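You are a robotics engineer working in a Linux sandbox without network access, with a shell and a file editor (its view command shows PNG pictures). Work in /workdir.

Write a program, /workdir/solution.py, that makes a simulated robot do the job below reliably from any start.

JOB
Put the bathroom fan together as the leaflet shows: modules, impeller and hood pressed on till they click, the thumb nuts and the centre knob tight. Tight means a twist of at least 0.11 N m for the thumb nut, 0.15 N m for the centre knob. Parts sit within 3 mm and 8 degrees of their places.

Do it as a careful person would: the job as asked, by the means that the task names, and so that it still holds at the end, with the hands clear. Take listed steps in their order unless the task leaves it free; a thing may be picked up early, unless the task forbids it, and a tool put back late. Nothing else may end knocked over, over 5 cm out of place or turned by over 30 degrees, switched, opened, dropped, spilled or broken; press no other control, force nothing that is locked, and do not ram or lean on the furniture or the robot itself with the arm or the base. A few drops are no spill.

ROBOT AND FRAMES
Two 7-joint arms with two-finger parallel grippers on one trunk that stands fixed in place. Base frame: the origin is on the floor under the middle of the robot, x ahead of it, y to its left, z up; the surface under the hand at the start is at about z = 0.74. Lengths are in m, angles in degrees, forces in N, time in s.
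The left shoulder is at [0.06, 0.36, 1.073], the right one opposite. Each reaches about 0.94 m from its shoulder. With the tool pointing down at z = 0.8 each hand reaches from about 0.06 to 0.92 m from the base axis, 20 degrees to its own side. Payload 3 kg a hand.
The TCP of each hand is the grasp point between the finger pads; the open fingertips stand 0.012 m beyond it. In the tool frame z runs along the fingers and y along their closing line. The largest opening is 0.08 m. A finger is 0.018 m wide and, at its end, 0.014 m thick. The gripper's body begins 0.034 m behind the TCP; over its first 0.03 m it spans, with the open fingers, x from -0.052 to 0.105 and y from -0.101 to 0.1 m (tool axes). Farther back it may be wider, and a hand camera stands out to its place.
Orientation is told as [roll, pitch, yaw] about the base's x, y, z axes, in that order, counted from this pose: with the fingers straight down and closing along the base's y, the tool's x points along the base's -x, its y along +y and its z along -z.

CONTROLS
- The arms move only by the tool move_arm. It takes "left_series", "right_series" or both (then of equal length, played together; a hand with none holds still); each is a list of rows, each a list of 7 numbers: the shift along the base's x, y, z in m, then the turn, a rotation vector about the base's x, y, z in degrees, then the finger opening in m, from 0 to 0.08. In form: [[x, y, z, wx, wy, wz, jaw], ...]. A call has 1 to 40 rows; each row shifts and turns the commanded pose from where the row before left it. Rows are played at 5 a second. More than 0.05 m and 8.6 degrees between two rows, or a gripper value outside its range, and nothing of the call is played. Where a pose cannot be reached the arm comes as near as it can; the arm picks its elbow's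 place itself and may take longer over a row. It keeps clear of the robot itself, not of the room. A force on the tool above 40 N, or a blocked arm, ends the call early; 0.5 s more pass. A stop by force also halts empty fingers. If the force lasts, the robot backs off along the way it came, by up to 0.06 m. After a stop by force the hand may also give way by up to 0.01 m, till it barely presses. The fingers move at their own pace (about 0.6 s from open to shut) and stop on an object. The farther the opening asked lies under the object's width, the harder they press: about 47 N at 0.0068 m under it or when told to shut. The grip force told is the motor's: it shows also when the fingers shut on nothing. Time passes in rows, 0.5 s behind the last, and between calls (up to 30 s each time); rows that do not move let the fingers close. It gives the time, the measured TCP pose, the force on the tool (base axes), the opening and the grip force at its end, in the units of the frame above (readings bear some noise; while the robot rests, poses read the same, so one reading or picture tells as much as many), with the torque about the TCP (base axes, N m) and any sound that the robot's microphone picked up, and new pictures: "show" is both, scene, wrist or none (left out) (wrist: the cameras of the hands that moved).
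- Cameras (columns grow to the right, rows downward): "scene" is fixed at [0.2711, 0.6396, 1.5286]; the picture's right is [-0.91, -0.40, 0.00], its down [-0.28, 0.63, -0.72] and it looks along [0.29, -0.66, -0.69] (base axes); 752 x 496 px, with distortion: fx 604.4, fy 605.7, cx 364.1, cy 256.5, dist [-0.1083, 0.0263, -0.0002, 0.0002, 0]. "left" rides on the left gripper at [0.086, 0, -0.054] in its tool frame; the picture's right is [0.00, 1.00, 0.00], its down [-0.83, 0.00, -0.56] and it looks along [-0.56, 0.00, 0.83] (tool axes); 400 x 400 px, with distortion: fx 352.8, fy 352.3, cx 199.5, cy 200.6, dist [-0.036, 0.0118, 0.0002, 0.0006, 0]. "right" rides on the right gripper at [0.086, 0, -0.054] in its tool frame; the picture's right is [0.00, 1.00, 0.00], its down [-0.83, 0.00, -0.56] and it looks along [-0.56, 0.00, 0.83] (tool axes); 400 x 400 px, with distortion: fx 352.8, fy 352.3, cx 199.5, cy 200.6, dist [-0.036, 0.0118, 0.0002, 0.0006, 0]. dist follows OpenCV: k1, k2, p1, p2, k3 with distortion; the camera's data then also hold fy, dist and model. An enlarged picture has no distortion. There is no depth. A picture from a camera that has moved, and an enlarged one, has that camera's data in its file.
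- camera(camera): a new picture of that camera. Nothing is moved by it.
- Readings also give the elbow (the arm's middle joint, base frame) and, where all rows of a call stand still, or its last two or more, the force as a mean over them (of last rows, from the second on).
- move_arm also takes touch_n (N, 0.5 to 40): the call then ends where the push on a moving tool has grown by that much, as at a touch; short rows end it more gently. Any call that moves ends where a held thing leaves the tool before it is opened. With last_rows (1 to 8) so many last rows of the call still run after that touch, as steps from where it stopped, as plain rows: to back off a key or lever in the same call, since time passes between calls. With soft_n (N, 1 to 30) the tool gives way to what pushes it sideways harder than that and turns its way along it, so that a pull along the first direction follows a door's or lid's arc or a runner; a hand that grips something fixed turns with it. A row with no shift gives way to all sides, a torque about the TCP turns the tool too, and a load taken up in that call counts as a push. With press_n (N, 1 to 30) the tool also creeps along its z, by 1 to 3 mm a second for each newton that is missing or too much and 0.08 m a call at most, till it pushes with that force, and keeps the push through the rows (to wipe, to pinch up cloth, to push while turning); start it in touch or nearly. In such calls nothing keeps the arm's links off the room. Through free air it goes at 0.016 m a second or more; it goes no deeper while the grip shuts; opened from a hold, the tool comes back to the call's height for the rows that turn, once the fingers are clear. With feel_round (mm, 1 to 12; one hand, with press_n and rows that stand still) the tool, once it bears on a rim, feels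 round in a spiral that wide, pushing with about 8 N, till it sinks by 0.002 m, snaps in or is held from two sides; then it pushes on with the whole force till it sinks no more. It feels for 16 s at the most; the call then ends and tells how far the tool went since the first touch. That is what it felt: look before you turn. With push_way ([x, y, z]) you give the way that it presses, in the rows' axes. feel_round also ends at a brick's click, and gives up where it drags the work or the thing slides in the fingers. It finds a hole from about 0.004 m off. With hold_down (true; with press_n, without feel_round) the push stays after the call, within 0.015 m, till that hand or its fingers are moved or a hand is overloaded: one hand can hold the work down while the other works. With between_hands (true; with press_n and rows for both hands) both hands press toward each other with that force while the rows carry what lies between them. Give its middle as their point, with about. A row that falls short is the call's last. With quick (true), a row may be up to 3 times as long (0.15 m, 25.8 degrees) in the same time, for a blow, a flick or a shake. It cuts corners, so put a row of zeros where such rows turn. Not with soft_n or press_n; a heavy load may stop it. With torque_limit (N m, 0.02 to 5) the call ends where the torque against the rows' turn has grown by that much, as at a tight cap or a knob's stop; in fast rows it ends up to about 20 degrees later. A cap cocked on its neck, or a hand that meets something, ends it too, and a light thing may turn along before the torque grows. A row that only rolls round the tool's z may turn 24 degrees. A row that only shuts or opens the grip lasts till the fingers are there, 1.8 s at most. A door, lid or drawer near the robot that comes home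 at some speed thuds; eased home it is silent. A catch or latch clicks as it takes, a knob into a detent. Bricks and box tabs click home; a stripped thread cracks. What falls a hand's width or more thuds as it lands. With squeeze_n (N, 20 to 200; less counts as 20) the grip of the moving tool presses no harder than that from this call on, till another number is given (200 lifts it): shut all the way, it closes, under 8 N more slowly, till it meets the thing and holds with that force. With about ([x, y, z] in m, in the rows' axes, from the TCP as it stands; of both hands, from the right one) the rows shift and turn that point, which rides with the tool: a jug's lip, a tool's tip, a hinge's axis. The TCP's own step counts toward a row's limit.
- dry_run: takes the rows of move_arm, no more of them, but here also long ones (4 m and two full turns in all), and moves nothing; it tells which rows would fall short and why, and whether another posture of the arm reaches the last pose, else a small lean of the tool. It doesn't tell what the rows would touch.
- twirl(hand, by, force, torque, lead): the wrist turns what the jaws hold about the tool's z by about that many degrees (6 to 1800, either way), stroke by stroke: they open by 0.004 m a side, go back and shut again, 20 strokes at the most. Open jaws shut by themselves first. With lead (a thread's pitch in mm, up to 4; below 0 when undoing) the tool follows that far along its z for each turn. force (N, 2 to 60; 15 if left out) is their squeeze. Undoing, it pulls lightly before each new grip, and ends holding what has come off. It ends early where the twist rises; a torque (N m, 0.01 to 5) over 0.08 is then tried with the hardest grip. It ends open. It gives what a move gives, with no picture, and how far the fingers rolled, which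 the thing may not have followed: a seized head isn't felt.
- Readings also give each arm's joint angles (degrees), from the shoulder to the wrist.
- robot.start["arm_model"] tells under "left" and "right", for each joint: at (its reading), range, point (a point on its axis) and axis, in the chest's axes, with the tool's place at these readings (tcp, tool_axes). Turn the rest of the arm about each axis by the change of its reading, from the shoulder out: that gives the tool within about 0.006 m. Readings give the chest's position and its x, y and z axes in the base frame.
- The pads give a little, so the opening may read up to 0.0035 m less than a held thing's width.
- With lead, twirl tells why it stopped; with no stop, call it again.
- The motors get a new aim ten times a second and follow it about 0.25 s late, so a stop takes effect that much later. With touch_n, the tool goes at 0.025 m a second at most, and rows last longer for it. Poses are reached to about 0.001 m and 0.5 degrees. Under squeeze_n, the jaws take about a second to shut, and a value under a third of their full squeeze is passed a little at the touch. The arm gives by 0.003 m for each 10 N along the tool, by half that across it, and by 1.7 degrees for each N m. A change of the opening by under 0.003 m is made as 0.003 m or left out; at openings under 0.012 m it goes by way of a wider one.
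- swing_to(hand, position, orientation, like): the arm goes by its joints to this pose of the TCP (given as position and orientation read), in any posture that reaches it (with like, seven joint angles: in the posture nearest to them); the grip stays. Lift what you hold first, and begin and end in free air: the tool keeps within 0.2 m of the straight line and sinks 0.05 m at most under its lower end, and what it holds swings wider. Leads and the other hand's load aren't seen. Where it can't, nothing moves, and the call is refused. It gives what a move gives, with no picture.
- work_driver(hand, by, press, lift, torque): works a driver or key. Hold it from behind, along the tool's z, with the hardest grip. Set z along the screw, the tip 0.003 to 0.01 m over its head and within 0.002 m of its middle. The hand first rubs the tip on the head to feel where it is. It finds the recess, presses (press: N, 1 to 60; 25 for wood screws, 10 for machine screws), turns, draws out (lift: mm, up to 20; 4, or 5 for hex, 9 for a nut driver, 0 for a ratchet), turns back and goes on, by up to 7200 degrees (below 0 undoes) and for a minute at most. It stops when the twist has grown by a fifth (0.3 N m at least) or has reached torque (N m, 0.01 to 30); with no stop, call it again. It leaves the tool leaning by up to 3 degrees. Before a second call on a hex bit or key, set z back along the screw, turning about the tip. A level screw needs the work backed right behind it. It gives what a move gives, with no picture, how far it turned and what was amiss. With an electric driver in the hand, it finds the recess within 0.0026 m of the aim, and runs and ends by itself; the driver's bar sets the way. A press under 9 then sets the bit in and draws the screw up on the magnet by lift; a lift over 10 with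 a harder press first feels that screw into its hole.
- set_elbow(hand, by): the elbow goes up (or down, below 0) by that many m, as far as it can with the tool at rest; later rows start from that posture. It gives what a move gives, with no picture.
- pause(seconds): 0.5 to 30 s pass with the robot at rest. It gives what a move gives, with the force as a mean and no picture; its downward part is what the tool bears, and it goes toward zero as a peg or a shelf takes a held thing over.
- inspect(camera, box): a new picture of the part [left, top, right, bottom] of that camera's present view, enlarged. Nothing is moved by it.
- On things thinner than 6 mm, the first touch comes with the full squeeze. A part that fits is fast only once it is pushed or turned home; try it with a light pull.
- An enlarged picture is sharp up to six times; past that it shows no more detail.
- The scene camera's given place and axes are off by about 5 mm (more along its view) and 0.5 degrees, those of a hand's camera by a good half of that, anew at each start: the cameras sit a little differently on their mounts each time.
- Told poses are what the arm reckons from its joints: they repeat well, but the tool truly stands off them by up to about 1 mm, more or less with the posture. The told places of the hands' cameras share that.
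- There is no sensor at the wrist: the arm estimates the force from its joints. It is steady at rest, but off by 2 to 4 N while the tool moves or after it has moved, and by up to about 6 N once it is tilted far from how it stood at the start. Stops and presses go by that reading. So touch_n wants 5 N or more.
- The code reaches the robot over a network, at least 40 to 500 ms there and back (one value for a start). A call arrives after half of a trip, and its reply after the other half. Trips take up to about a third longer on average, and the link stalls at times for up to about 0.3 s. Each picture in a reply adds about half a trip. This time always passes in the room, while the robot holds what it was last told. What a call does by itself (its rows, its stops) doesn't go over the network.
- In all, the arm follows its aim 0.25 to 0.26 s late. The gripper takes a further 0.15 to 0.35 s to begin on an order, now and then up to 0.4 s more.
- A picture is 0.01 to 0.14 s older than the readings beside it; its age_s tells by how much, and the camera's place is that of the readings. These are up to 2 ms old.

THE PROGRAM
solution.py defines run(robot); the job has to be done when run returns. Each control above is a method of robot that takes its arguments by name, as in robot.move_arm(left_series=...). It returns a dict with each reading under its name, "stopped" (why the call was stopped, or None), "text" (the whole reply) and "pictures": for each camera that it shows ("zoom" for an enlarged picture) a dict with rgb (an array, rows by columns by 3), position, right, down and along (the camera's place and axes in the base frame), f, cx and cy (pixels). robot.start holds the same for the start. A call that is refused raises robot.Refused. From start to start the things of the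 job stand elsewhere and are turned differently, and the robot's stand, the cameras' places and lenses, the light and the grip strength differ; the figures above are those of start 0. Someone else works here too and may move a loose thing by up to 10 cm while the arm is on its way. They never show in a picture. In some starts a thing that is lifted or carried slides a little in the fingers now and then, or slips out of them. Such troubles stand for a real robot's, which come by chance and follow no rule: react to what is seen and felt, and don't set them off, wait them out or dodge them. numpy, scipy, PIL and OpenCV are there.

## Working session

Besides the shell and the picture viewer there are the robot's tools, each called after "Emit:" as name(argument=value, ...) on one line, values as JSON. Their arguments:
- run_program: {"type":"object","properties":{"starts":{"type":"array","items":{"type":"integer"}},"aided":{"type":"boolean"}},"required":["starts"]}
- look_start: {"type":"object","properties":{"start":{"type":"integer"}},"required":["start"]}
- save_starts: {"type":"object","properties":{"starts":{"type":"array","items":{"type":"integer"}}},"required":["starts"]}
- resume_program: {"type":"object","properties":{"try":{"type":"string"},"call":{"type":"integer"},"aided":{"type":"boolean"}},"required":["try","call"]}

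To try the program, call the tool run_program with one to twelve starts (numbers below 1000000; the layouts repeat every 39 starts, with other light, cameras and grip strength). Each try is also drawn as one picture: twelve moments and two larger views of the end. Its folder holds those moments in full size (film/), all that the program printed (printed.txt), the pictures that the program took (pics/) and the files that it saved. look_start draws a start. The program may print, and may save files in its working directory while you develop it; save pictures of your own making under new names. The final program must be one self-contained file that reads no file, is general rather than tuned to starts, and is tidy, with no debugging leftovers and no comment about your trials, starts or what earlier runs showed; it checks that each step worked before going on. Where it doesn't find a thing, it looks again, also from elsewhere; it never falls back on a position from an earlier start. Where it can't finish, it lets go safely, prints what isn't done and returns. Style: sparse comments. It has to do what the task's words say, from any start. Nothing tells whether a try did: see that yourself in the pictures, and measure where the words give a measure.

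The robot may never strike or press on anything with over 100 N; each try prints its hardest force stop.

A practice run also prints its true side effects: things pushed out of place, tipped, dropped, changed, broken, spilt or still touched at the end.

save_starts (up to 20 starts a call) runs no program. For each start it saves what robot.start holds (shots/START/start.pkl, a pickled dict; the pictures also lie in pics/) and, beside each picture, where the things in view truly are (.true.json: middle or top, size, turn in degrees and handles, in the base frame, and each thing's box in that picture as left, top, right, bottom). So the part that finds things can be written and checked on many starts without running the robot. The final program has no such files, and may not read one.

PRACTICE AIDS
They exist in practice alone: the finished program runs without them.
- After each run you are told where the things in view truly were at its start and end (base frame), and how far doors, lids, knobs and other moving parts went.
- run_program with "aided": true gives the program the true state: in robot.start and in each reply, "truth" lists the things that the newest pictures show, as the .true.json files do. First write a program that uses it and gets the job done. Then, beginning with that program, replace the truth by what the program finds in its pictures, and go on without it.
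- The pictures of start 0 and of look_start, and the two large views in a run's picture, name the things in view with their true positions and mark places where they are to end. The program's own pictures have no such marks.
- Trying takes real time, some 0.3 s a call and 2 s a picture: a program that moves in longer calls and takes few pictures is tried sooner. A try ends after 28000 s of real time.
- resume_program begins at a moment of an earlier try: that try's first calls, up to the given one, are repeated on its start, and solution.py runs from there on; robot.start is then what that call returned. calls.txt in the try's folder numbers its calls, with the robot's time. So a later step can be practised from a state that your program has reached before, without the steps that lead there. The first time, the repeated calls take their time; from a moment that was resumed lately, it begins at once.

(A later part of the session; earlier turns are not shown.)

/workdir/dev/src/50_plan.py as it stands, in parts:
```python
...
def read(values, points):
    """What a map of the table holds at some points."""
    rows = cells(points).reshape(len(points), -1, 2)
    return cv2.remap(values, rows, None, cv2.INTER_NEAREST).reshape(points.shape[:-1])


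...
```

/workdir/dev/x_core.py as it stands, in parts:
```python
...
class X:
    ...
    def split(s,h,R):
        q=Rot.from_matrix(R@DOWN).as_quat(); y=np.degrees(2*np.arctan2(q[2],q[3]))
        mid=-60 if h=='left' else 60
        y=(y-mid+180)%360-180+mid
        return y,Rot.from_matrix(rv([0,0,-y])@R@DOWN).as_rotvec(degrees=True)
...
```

Emit:
run_program(starts=[117,118,120,122,123,126,129,131], aided=true)

```text
start 117: the program ran to its end; ended at 1784 s after 724 calls; force stops 0; side effects: none; picture: runs/050_start117/film.png
truly, at the start (base frame, m): fan back plate middle [0.643, -0.136, 0.758], turned -74.0 degrees; rubber bush middle [0.507, 0.246, 0.745], turned -17.0 degrees; rubber bush middle [0.482, -0.21, 0.745], turned 127.0 degrees; rubber bush middle [0.508, 0.056, 0.745], turned -85.0 degrees; fan motor middle [0.659, 0.05, 0.769], turned -90.0 degrees; capacitor middle [0.457, -0.005, 0.757], turned -139.0 degrees; filter mat middle [0.865, -0.491, 0.748], turned 101.0 degrees; front disc middle [0.486, -0.35, 0.748], turned 80.0 degrees; thumb nut middle [0.501, 0.134, 0.746], turned -161.0 degrees; thumb nut middle [0.742, 0.102, 0.746], turned 144.0 degrees; thumb nut middle [0.525, 0.021, 0.746], turned 91.0 degrees; impeller middle [0.731, 0.26, 0.753], turned -150.0 degrees; timer module middle [0.743, 0.039, 0.751], turned -174.0 degrees; humidity module middle [0.469, -0.158, 0.751], turned -82.0 degrees; fan hood middle [0.676, -0.385, 0.801], turned -91.0 degrees; fan leaflet middle [0.923, -0.174, 0.873], turned -102.0 degrees
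truly, at the end (base frame, m): fan back plate middle [0.601, -0.125, 0.758], turned -80.0 degrees; rubber bush middle [0.582, -0.178, 0.755], turned -52.0 degrees; rubber bush middle [0.656, -0.116, 0.755], turned 107.0 degrees; rubber bush middle [0.565, -0.084, 0.755], turned -105.0 degrees; fan motor middle [0.615, -0.123, 0.777], turned -80.0 degrees; capacitor middle [0.541, -0.136, 0.761], turned -165.0 degrees; filter mat middle [0.865, -0.491, 0.748], turned 101.0 degrees; thumb nut middle [0.566, -0.083, 0.769], turned 178.0 degrees; thumb nut middle [0.582, -0.177, 0.769], turned 100.0 degrees; thumb nut middle [0.655, -0.116, 0.769], turned 67.0 degrees; impeller middle [0.599, -0.136, 0.811], turned -173.0 degrees; timer module middle [0.648, -0.063, 0.763], turned 100.0 degrees; humidity module middle [0.666, -0.168, 0.763], turned -80.0 degrees; fan hood middle [0.676, -0.385, 0.801], turned -91.0 degrees
the left hand was stopped: the held thing left the tool
the left hand was stopped: the held thing left the tool
the right hand was stopped: the held thing left the tool
the left hand was stopped: the held thing left the tool
CRASH IndexError('tuple index out of range')

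start 118: the program ran to its end; ended at 3361 s after 1535 calls; force stops 0; side effects: none; picture: runs/050_start118/film.png
truly, at the start (base frame, m): fan back plate middle [0.608, 0.009, 0.758], turned 72.0 degrees; rubber bush middle [0.571, 0.238, 0.745], turned 106.0 degrees; rubber bush middle [0.695, 0.255, 0.745], turned 137.0 degrees; rubber bush middle [0.625, 0.406, 0.745], turned -114.0 degrees; fan motor middle [0.809, 0.123, 0.769], turned -81.0 degrees; capacitor middle [0.671, 0.354, 0.757], turned 121.0 degrees; filter mat middle [0.739, -0.454, 0.748], turned -48.0 degrees; front disc middle [0.53, -0.227, 0.748], turned -84.0 degrees; thumb nut middle [0.621, 0.303, 0.746], turned -171.0 degrees; thumb nut middle [0.772, 0.307, 0.746], turned 26.0 degrees; thumb nut middle [0.905, 0.323, 0.746], turned -16.0 degrees; impeller middle [0.758, 0.422, 0.753], turned 4.0 degrees; timer module middle [0.517, 0.236, 0.751], turned -75.0 degrees; humidity module middle [0.789, 0.254, 0.751], turned 162.0 degrees; fan hood middle [0.759, -0.242, 0.801], turned -88.0 degrees; centre knob middle [0.518, -0.353, 0.749], turned 11.0 degrees
truly, at the end (base frame, m): fan back plate middle [0.591, 0.021, 0.758], turned 67.0 degrees; rubber bush middle [0.634, 0.055, 0.755], turned 53.0 degrees; rubber bush middle [0.54, 0.043, 0.755], turned 131.0 degrees; rubber bush middle [0.597, -0.033, 0.755], turned -149.0 degrees; fan motor middle [0.602, 0.03, 0.777], turned -53.0 degrees; capacitor middle [0.647, -0.003, 0.761], turned 5.0 degrees; front disc middle [0.591, 0.021, 0.848], turned -72.0 degrees; thumb nut middle [0.54, 0.043, 0.769], turned 167.0 degrees; thumb nut middle [0.598, -0.033, 0.769], turned -8.0 degrees; thumb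 nut middle [0.635, 0.054, 0.769], turned -133.0 degrees; impeller middle [0.591, 0.021, 0.801], turned -26.0 degrees; timer module middle [0.518, -0.005, 0.763], turned -113.0 degrees; humidity module middle [0.559, 0.092, 0.763], turned 68.0 degrees; fan hood middle [0.591, 0.021, 0.805], turned -113.0 degrees; centre knob middle [0.591, 0.021, 0.865], turned 17.0 degrees
the left hand was stopped: the held thing left the tool
cannot find the motor
the left hand was stopped: the held thing left the tool
the left hand was stopped: the held thing left the tool
the left hand was stopped: the held thing left the tool
the right hand was stopped: the held thing left the tool
the right hand was stopped: the held thing left the tool
the right hand was stopped: the held thing left the tool
the centre knob does not go on
the fan is together

start 120: the program ran to its end; ended at 3933 s after 2260 calls; force stops 1, the hardest at 40 N; side effects: none; picture: runs/050_start120/film.png
truly, at the start (base frame, m): fan back plate middle [0.663, 0.043, 0.758], turned -89.0 degrees; rubber bush middle [0.79, 0.141, 0.745], turned 128.0 degrees; rubber bush middle [0.508, 0.376, 0.745], turned 49.0 degrees; rubber bush middle [0.528, 0.103, 0.745], turned -153.0 degrees; fan motor middle [0.716, 0.242, 0.769], turned -28.0 degrees; capacitor middle [0.611, 0.449, 0.757], turned 12.0 degrees; filter mat middle [0.841, -0.36, 0.748], turned 76.0 degrees; front disc middle [0.573, -0.173, 0.748], turned -83.0 degrees; thumb nut middle [0.601, 0.338, 0.746], turned 50.0 degrees; thumb nut middle [0.567, 0.276, 0.746], turned -6.0 degrees; thumb nut middle [0.488, 0.245, 0.746], turned 59.0 degrees; impeller middle [0.787, 0.449, 0.753], turned 146.0 degrees; timer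 module middle [0.513, 0.183, 0.751], turned 151.0 degrees; humidity module middle [0.496, 0.471, 0.751], turned -147.0 degrees; fan hood middle [0.775, -0.172, 0.801], turned -95.0 degrees; centre knob middle [0.549, -0.31, 0.749], turned -119.0 degrees
truly, at the end (base frame, m): fan back plate middle [0.634, 0.087, 0.758], turned -95.0 degrees; rubber bush middle [0.603, 0.043, 0.755], turned 64.0 degrees; rubber bush middle [0.689, 0.082, 0.755], turned 36.0 degrees; rubber bush middle [0.611, 0.137, 0.755], turned 139.0 degrees; fan motor middle [0.648, 0.086, 0.777], turned -95.0 degrees; capacitor middle [0.573, 0.093, 0.761], turned -100.0 degrees; filter mat middle [0.634, 0.087, 0.83], turned 26.0 degrees; front disc middle [0.634, 0.087, 0.848], turned -73.0 degrees; thumb nut middle [0.603, 0.042, 0.769], turned 13.0 degrees; thumb nut middle [0.611, 0.137, 0.769], turned -31.0 degrees; thumb nut middle [0.689, 0.082, 0.769], turned 40.0 degrees; impeller middle [0.634, 0.088, 0.802], turned 126.0 degrees; timer module middle [0.695, 0.135, 0.763], turned -95.0 degrees; fan hood middle [0.634, 0.087, 0.805], turned -95.0 degrees; centre knob middle [0.634, 0.087, 0.865], turned -100.0 degrees
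the left hand was stopped: the held thing left the tool
the left hand was stopped: the held thing left the tool
the left hand was stopped: the held thing left the tool
cannot find the impeller
cannot find the impeller
GAVE UP impeller
the right hand was stopped: the held thing left the tool
the right hand was stopped: the held thing left the tool
cannot find the front disc
cannot find the front disc
GAVE UP front disc
the fan is together

start 122: the program ran to its end; ended at 3906 s after 1580 calls; force stops 0; side effects: none; picture: runs/050_start122/film.png
truly, at the start (base frame, m): fan back plate middle [0.56, -0.05, 0.758], turned -90.0 degrees; rubber bush middle [0.381, -0.112, 0.745], turned -74.0 degrees; rubber bush middle [0.521, 0.088, 0.745], turned 162.0 degrees; rubber bush middle [0.426, 0.202, 0.745], turned -124.0 degrees; fan motor middle [0.571, 0.175, 0.769], turned 0.0 degrees; capacitor middle [0.378, 0.342, 0.757], turned -104.0 degrees; filter mat middle [0.587, -0.564, 0.748], turned 75.0 degrees; front disc middle [0.421, -0.252, 0.748], turned -172.0 degrees; thumb nut middle [0.365, -0.013, 0.746], turned 43.0 degrees; thumb nut middle [0.475, 0.216, 0.746], turned -112.0 degrees; thumb nut middle [0.634, 0.37, 0.746], turned -122.0 degrees; impeller middle [0.548, 0.361, 0.753], turned -91.0 degrees; timer module middle [0.437, 0.137, 0.751], turned 107.0 degrees; humidity module middle [0.646, 0.27, 0.751], turned 11.0 degrees; fan hood middle [0.623, -0.287, 0.801], turned -80.0 degrees; centre knob middle [0.476, -0.457, 0.749], turned 53.0 degrees
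truly, at the end (base frame, m): fan back plate middle [0.564, -0.046, 0.758], turned -93.0 degrees; rubber bush middle [0.618, -0.048, 0.755], turned -168.0 degrees; rubber bush middle [0.539, 0.003, 0.755], turned -154.0 degrees; fan motor middle [0.556, -0.033, 0.777], turned 27.0 degrees; front disc middle [0.563, -0.045, 0.848], turned -161.0 degrees; thumb nut middle [0.533, -0.091, 0.769], turned -159.0 degrees; timer module middle [0.624, 0.004, 0.763], turned 87.0 degrees; humidity module middle [0.617, -0.102, 0.764], turned -93.0 degrees; fan hood middle [0.564, -0.046, 0.805], turned -93.0 degrees; centre knob middle [0.564, -0.046, 0.865], turned 51.0 degrees
the left hand was stopped: the held thing left the tool
the left hand was stopped: the held thing left the tool
the left hand was stopped: the held thing left the tool
the left hand was stopped: the held thing left the tool
the right hand was stopped: the held thing left the tool
cannot find the front disc
cannot find the front disc
GAVE UP front disc
the right hand was stopped: the held thing left the tool
the centre knob has slid too far in the fingers
the fan is together

start 123: the program ran to its end; ended at 4537 s after 1974 calls; force stops 0; side effects: none; picture: runs/050_start123/film.png
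truly, at the start (base frame, m): fan back plate middle [0.643, 0.025, 0.758], turned -93.0 degrees; rubber bush middle [0.552, 0.172, 0.745], turned 171.0 degrees; rubber bush middle [0.803, 0.214, 0.745], turned -130.0 degrees; rubber bush middle [0.713, 0.2, 0.745], turned -113.0 degrees; fan motor middle [0.538, 0.278, 0.769], turned 96.0 degrees; capacitor middle [0.651, 0.21, 0.757], turned 86.0 degrees; filter mat middle [0.545, -0.361, 0.748], turned 94.0 degrees; front disc middle [0.537, -0.173, 0.748], turned -179.0 degrees; thumb nut middle [0.768, 0.342, 0.746], turned -21.0 degrees; thumb nut middle [0.793, 0.057, 0.746], turned 162.0 degrees; thumb nut middle [0.81, 0.399, 0.746], turned -9.0 degrees; impeller middle [0.57, 0.498, 0.753], turned 153.0 degrees; timer module middle [0.705, 0.277, 0.751], turned -166.0 degrees; humidity module middle [0.761, 0.466, 0.751], turned -84.0 degrees; fan hood middle [0.741, -0.222, 0.801], turned -87.0 degrees; centre knob middle [0.496, -0.048, 0.749], turned 129.0 degrees
truly, at the end (base frame, m): fan back plate middle [0.633, 0.032, 0.758], turned -87.0 degrees; rubber bush middle [0.603, 0.078, 0.755], turned 174.0 degrees; rubber bush middle [0.608, -0.018, 0.755], turned 177.0 degrees; rubber bush middle [0.687, 0.035, 0.755], turned -105.0 degrees; fan motor middle [0.625, 0.043, 0.777], turned 33.0 degrees; capacitor middle [0.571, 0.029, 0.761], turned 89.0 degrees; filter mat middle [0.578, -0.306, 0.748], turned 96.0 degrees; front disc middle [0.633, 0.032, 0.848], turned -175.0 degrees; thumb nut middle [0.688, 0.034, 0.769], turned -28.0 degrees; thumb nut middle [0.608, -0.017, 0.769], turned 89.0 degrees; thumb nut middle [0.603, 0.078, 0.769], turned -42.0 degrees; impeller middle [0.633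, 0.031, 0.802], turned 112.0 degrees; timer module middle [0.687, 0.088, 0.763], turned 93.0 degrees; humidity module middle [0.692, -0.018, 0.763], turned -87.0 degrees; fan hood middle [0.633, 0.032, 0.805], turned -87.0 degrees; centre knob middle [0.633, 0.032, 0.865], turned -173.0 degrees
the left hand was stopped: the held thing left the tool
the left hand was stopped: the held thing left the tool
the left hand was stopped: the held thing left the tool
cannot find the impeller
cannot find the impeller
GAVE UP impeller
the right hand was stopped: the held thing left the tool
the right hand was stopped: the held thing left the tool
the filter mat cannot be reached
the filter mat cannot be reached
the filter mat cannot be reached
the filter mat cannot be reached
the filter mat cannot be reached
the filter mat cannot be reached
the filter mat cannot be reached
GAVE UP filter mat
the right hand was stopped: the held thing left the tool
the right hand was stopped: the held thing left the tool
the centre knob has slipped
the fan is together

start 126: the program ran to its end; ended at 2810 s after 1317 calls; force stops 0; side effects: none; picture: runs/050_start126/film.png
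truly, at the start (base frame, m): fan back plate middle [0.625, 0.059, 0.758], turned -82.0 degrees; rubber bush middle [0.493, 0.15, 0.745], turned -160.0 degrees; rubber bush middle [0.468, 0.107, 0.745], turned -151.0 degrees; rubber bush middle [0.559, 0.229, 0.745], turned 13.0 degrees; fan motor middle [0.679, 0.279, 0.769], turned -72.0 degrees; capacitor middle [0.569, 0.276, 0.757], turned -8.0 degrees; filter mat middle [0.834, -0.39, 0.748], turned -87.0 degrees; front disc middle [0.522, -0.134, 0.748], turned -1.0 degrees; thumb nut middle [0.823, 0.25, 0.746], turned 92.0 degrees; thumb nut middle [0.817, 0.114, 0.746], turned -128.0 degrees; thumb nut middle [0.785, 0.513, 0.746], turned -113.0 degrees; impeller middle [0.664, 0.422, 0.753], turned -75.0 degrees; timer module middle [0.537, 0.414, 0.751], turned 159.0 degrees; humidity module middle [0.829, 0.402, 0.751], turned -160.0 degrees; fan hood middle [0.722, -0.165, 0.801], turned -99.0 degrees; centre knob middle [0.625, -0.401, 0.749], turned -170.0 degrees
truly, at the end (base frame, m): fan back plate middle [0.643, 0.122, 0.758], turned -85.0 degrees; rubber bush middle [0.697, 0.127, 0.755], turned -124.0 degrees; rubber bush middle [0.611, 0.167, 0.755], turned -139.0 degrees; rubber bush middle [0.62, 0.073, 0.755], turned 31.0 degrees; fan motor middle [0.656, 0.124, 0.777], turned -85.0 degrees; capacitor middle [0.582, 0.116, 0.761], turned -1.0 degrees; filter mat middle [0.834, -0.39, 0.748], turned -87.0 degrees; front disc middle [0.522, -0.134, 0.748], turned -1.0 degrees; thumb nut middle [0.611, 0.167, 0.769], turned 64.0 degrees; thumb nut middle [0.62, 0.072, 0.769], turned 158.0 degrees; impeller middle [0.643, 0.123, 0.801], turned -104.0 degrees; humidity module middle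 [0.705, 0.075, 0.763], turned 96.0 degrees; fan hood middle [0.661, 0.1, 0.819], turned -77.0 degrees; centre knob middle [0.625, -0.401, 0.749], turned -170.0 degrees
the left hand was stopped: the held thing left the tool
the left hand was stopped: the held thing left the tool
the right hand was stopped: the held thing left the tool
cannot find the hood
cannot find the hood
GAVE UP hood
giving up
not done: filter mat, front disc, centre knob

start 129: the program ran to its end; ended at 6709 s after 3340 calls; force stops 0; side effects: none; picture: runs/050_start129/film.png
truly, at the start (base frame, m): fan back plate middle [0.615, -0.054, 0.758], turned -93.0 degrees; rubber bush middle [0.474, 0.128, 0.745], turned 173.0 degrees; rubber bush middle [0.666, 0.091, 0.745], turned -142.0 degrees; rubber bush middle [0.427, -0.089, 0.745], turned 8.0 degrees; fan motor middle [0.753, 0.131, 0.769], turned 99.0 degrees; capacitor middle [0.463, 0.089, 0.757], turned 121.0 degrees; filter mat middle [0.817, -0.463, 0.748], turned 63.0 degrees; front disc middle [0.472, -0.262, 0.748], turned 94.0 degrees; thumb nut middle [0.475, 0.027, 0.746], turned -65.0 degrees; thumb nut middle [0.6, 0.123, 0.746], turned 127.0 degrees; thumb nut middle [0.548, 0.405, 0.746], turned 162.0 degrees; impeller middle [0.726, 0.323, 0.753], turned 6.0 degrees; timer module middle [0.63, 0.331, 0.751], turned -106.0 degrees; humidity module middle [0.482, 0.288, 0.751], turned -90.0 degrees; fan hood middle [0.684, -0.266, 0.801], turned 87.0 degrees; centre knob middle [0.475, -0.422, 0.749], turned 16.0 degrees
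truly, at the end (base frame, m): 
the left hand was stopped: the held thing left the tool
the left hand was stopped: the held thing left the tool
the left hand was stopped: the held thing left the tool
cannot find the impeller
cannot find the impeller
GAVE UP impeller
the right hand was stopped: the held thing left the tool
the fingers did not close on the filter mat
the fingers did not close on the filter mat
the fingers did not close on the filter mat
the fingers did not close on the filter mat
the fingers did not close on the filter mat
the fingers did not close on the filter mat
the fingers did not close on the filter mat
GAVE UP filter mat
the right hand was stopped: the held thing left the tool
the right hand was stopped: the held thing left the tool
cannot find the centre knob
cannot find the centre knob
GAVE UP centre knob
the fan is together

start 131: the program ran to its end; ended at 2629 s after 1472 calls; force stops 0; side effects: none; picture: runs/050_start131/film.png
truly, at the start (base frame, m): fan back plate middle [0.734, 0.019, 0.758], turned 152.0 degrees; rubber bush middle [0.5, 0.162, 0.745], turned 67.0 degrees; rubber bush middle [0.463, -0.039, 0.745], turned 70.0 degrees; rubber bush middle [0.657, 0.377, 0.745], turned -137.0 degrees; fan motor middle [0.71, 0.257, 0.769], turned -100.0 degrees; capacitor middle [0.581, 0.084, 0.757], turned -30.0 degrees; filter mat middle [0.739, -0.465, 0.748], turned -167.0 degrees; front disc middle [0.499, -0.185, 0.748], turned -19.0 degrees; thumb nut middle [0.528, 0.035, 0.746], turned 111.0 degrees; thumb nut middle [0.539, -0.008, 0.746], turned 139.0 degrees; thumb nut middle [0.819, 0.321, 0.746], turned 119.0 degrees; impeller middle [0.762, 0.436, 0.753], turned 114.0 degrees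; timer module middle [0.542, 0.355, 0.751], turned 160.0 degrees; humidity module middle [0.492, 0.213, 0.751], turned -35.0 degrees; fan hood middle [0.757, -0.241, 0.801], turned -104.0 degrees; centre knob middle [0.574, -0.452, 0.749], turned -108.0 degrees
truly, at the end (base frame, m): fan back plate middle [0.705, 0.156, 0.758], turned 168.0 degrees; rubber bush middle [0.757, 0.172, 0.755], turned 84.0 degrees; rubber bush middle [0.664, 0.193, 0.755], turned -134.0 degrees; fan motor middle [0.718, 0.16, 0.777], turned -73.0 degrees; capacitor middle [0.718, 0.217, 0.762], turned -5.0 degrees; filter mat middle [0.739, -0.465, 0.748], turned -167.0 degrees; thumb nut middle [0.694, 0.102, 0.769], turned 133.0 degrees; thumb nut middle [0.665, 0.193, 0.769], turned 99.0 degrees; impeller middle [0.688, 0.216, 0.784], turned -71.0 degrees; timer module middle [0.745, 0.089, 0.763], turned 168.0 degrees; humidity module middle [0.641, 0.111, 0.763], turned 167.0 degrees; fan hood middle [0.493, 0.175, 0.801], turned -75.0 degrees; centre knob middle [0.574, -0.452, 0.749], turned -108.0 degrees
the left hand was stopped: the held thing left the tool
the left hand was stopped: the held thing left the tool
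the left hand was stopped: the held thing left the tool
cannot find the impeller
cannot find the impeller
GAVE UP impeller
the hood has slipped
the right hand was stopped: out of reach
the right hand was stopped: out of reach
the right hand was stopped: out of reach
the right hand was stopped: out of reach
the right hand was stopped: out of reach
the right hand was stopped: out of reach
the right hand was stopped: out of reach
GAVE UP hood
giving up
not done: filter mat, front disc, centre knob
```

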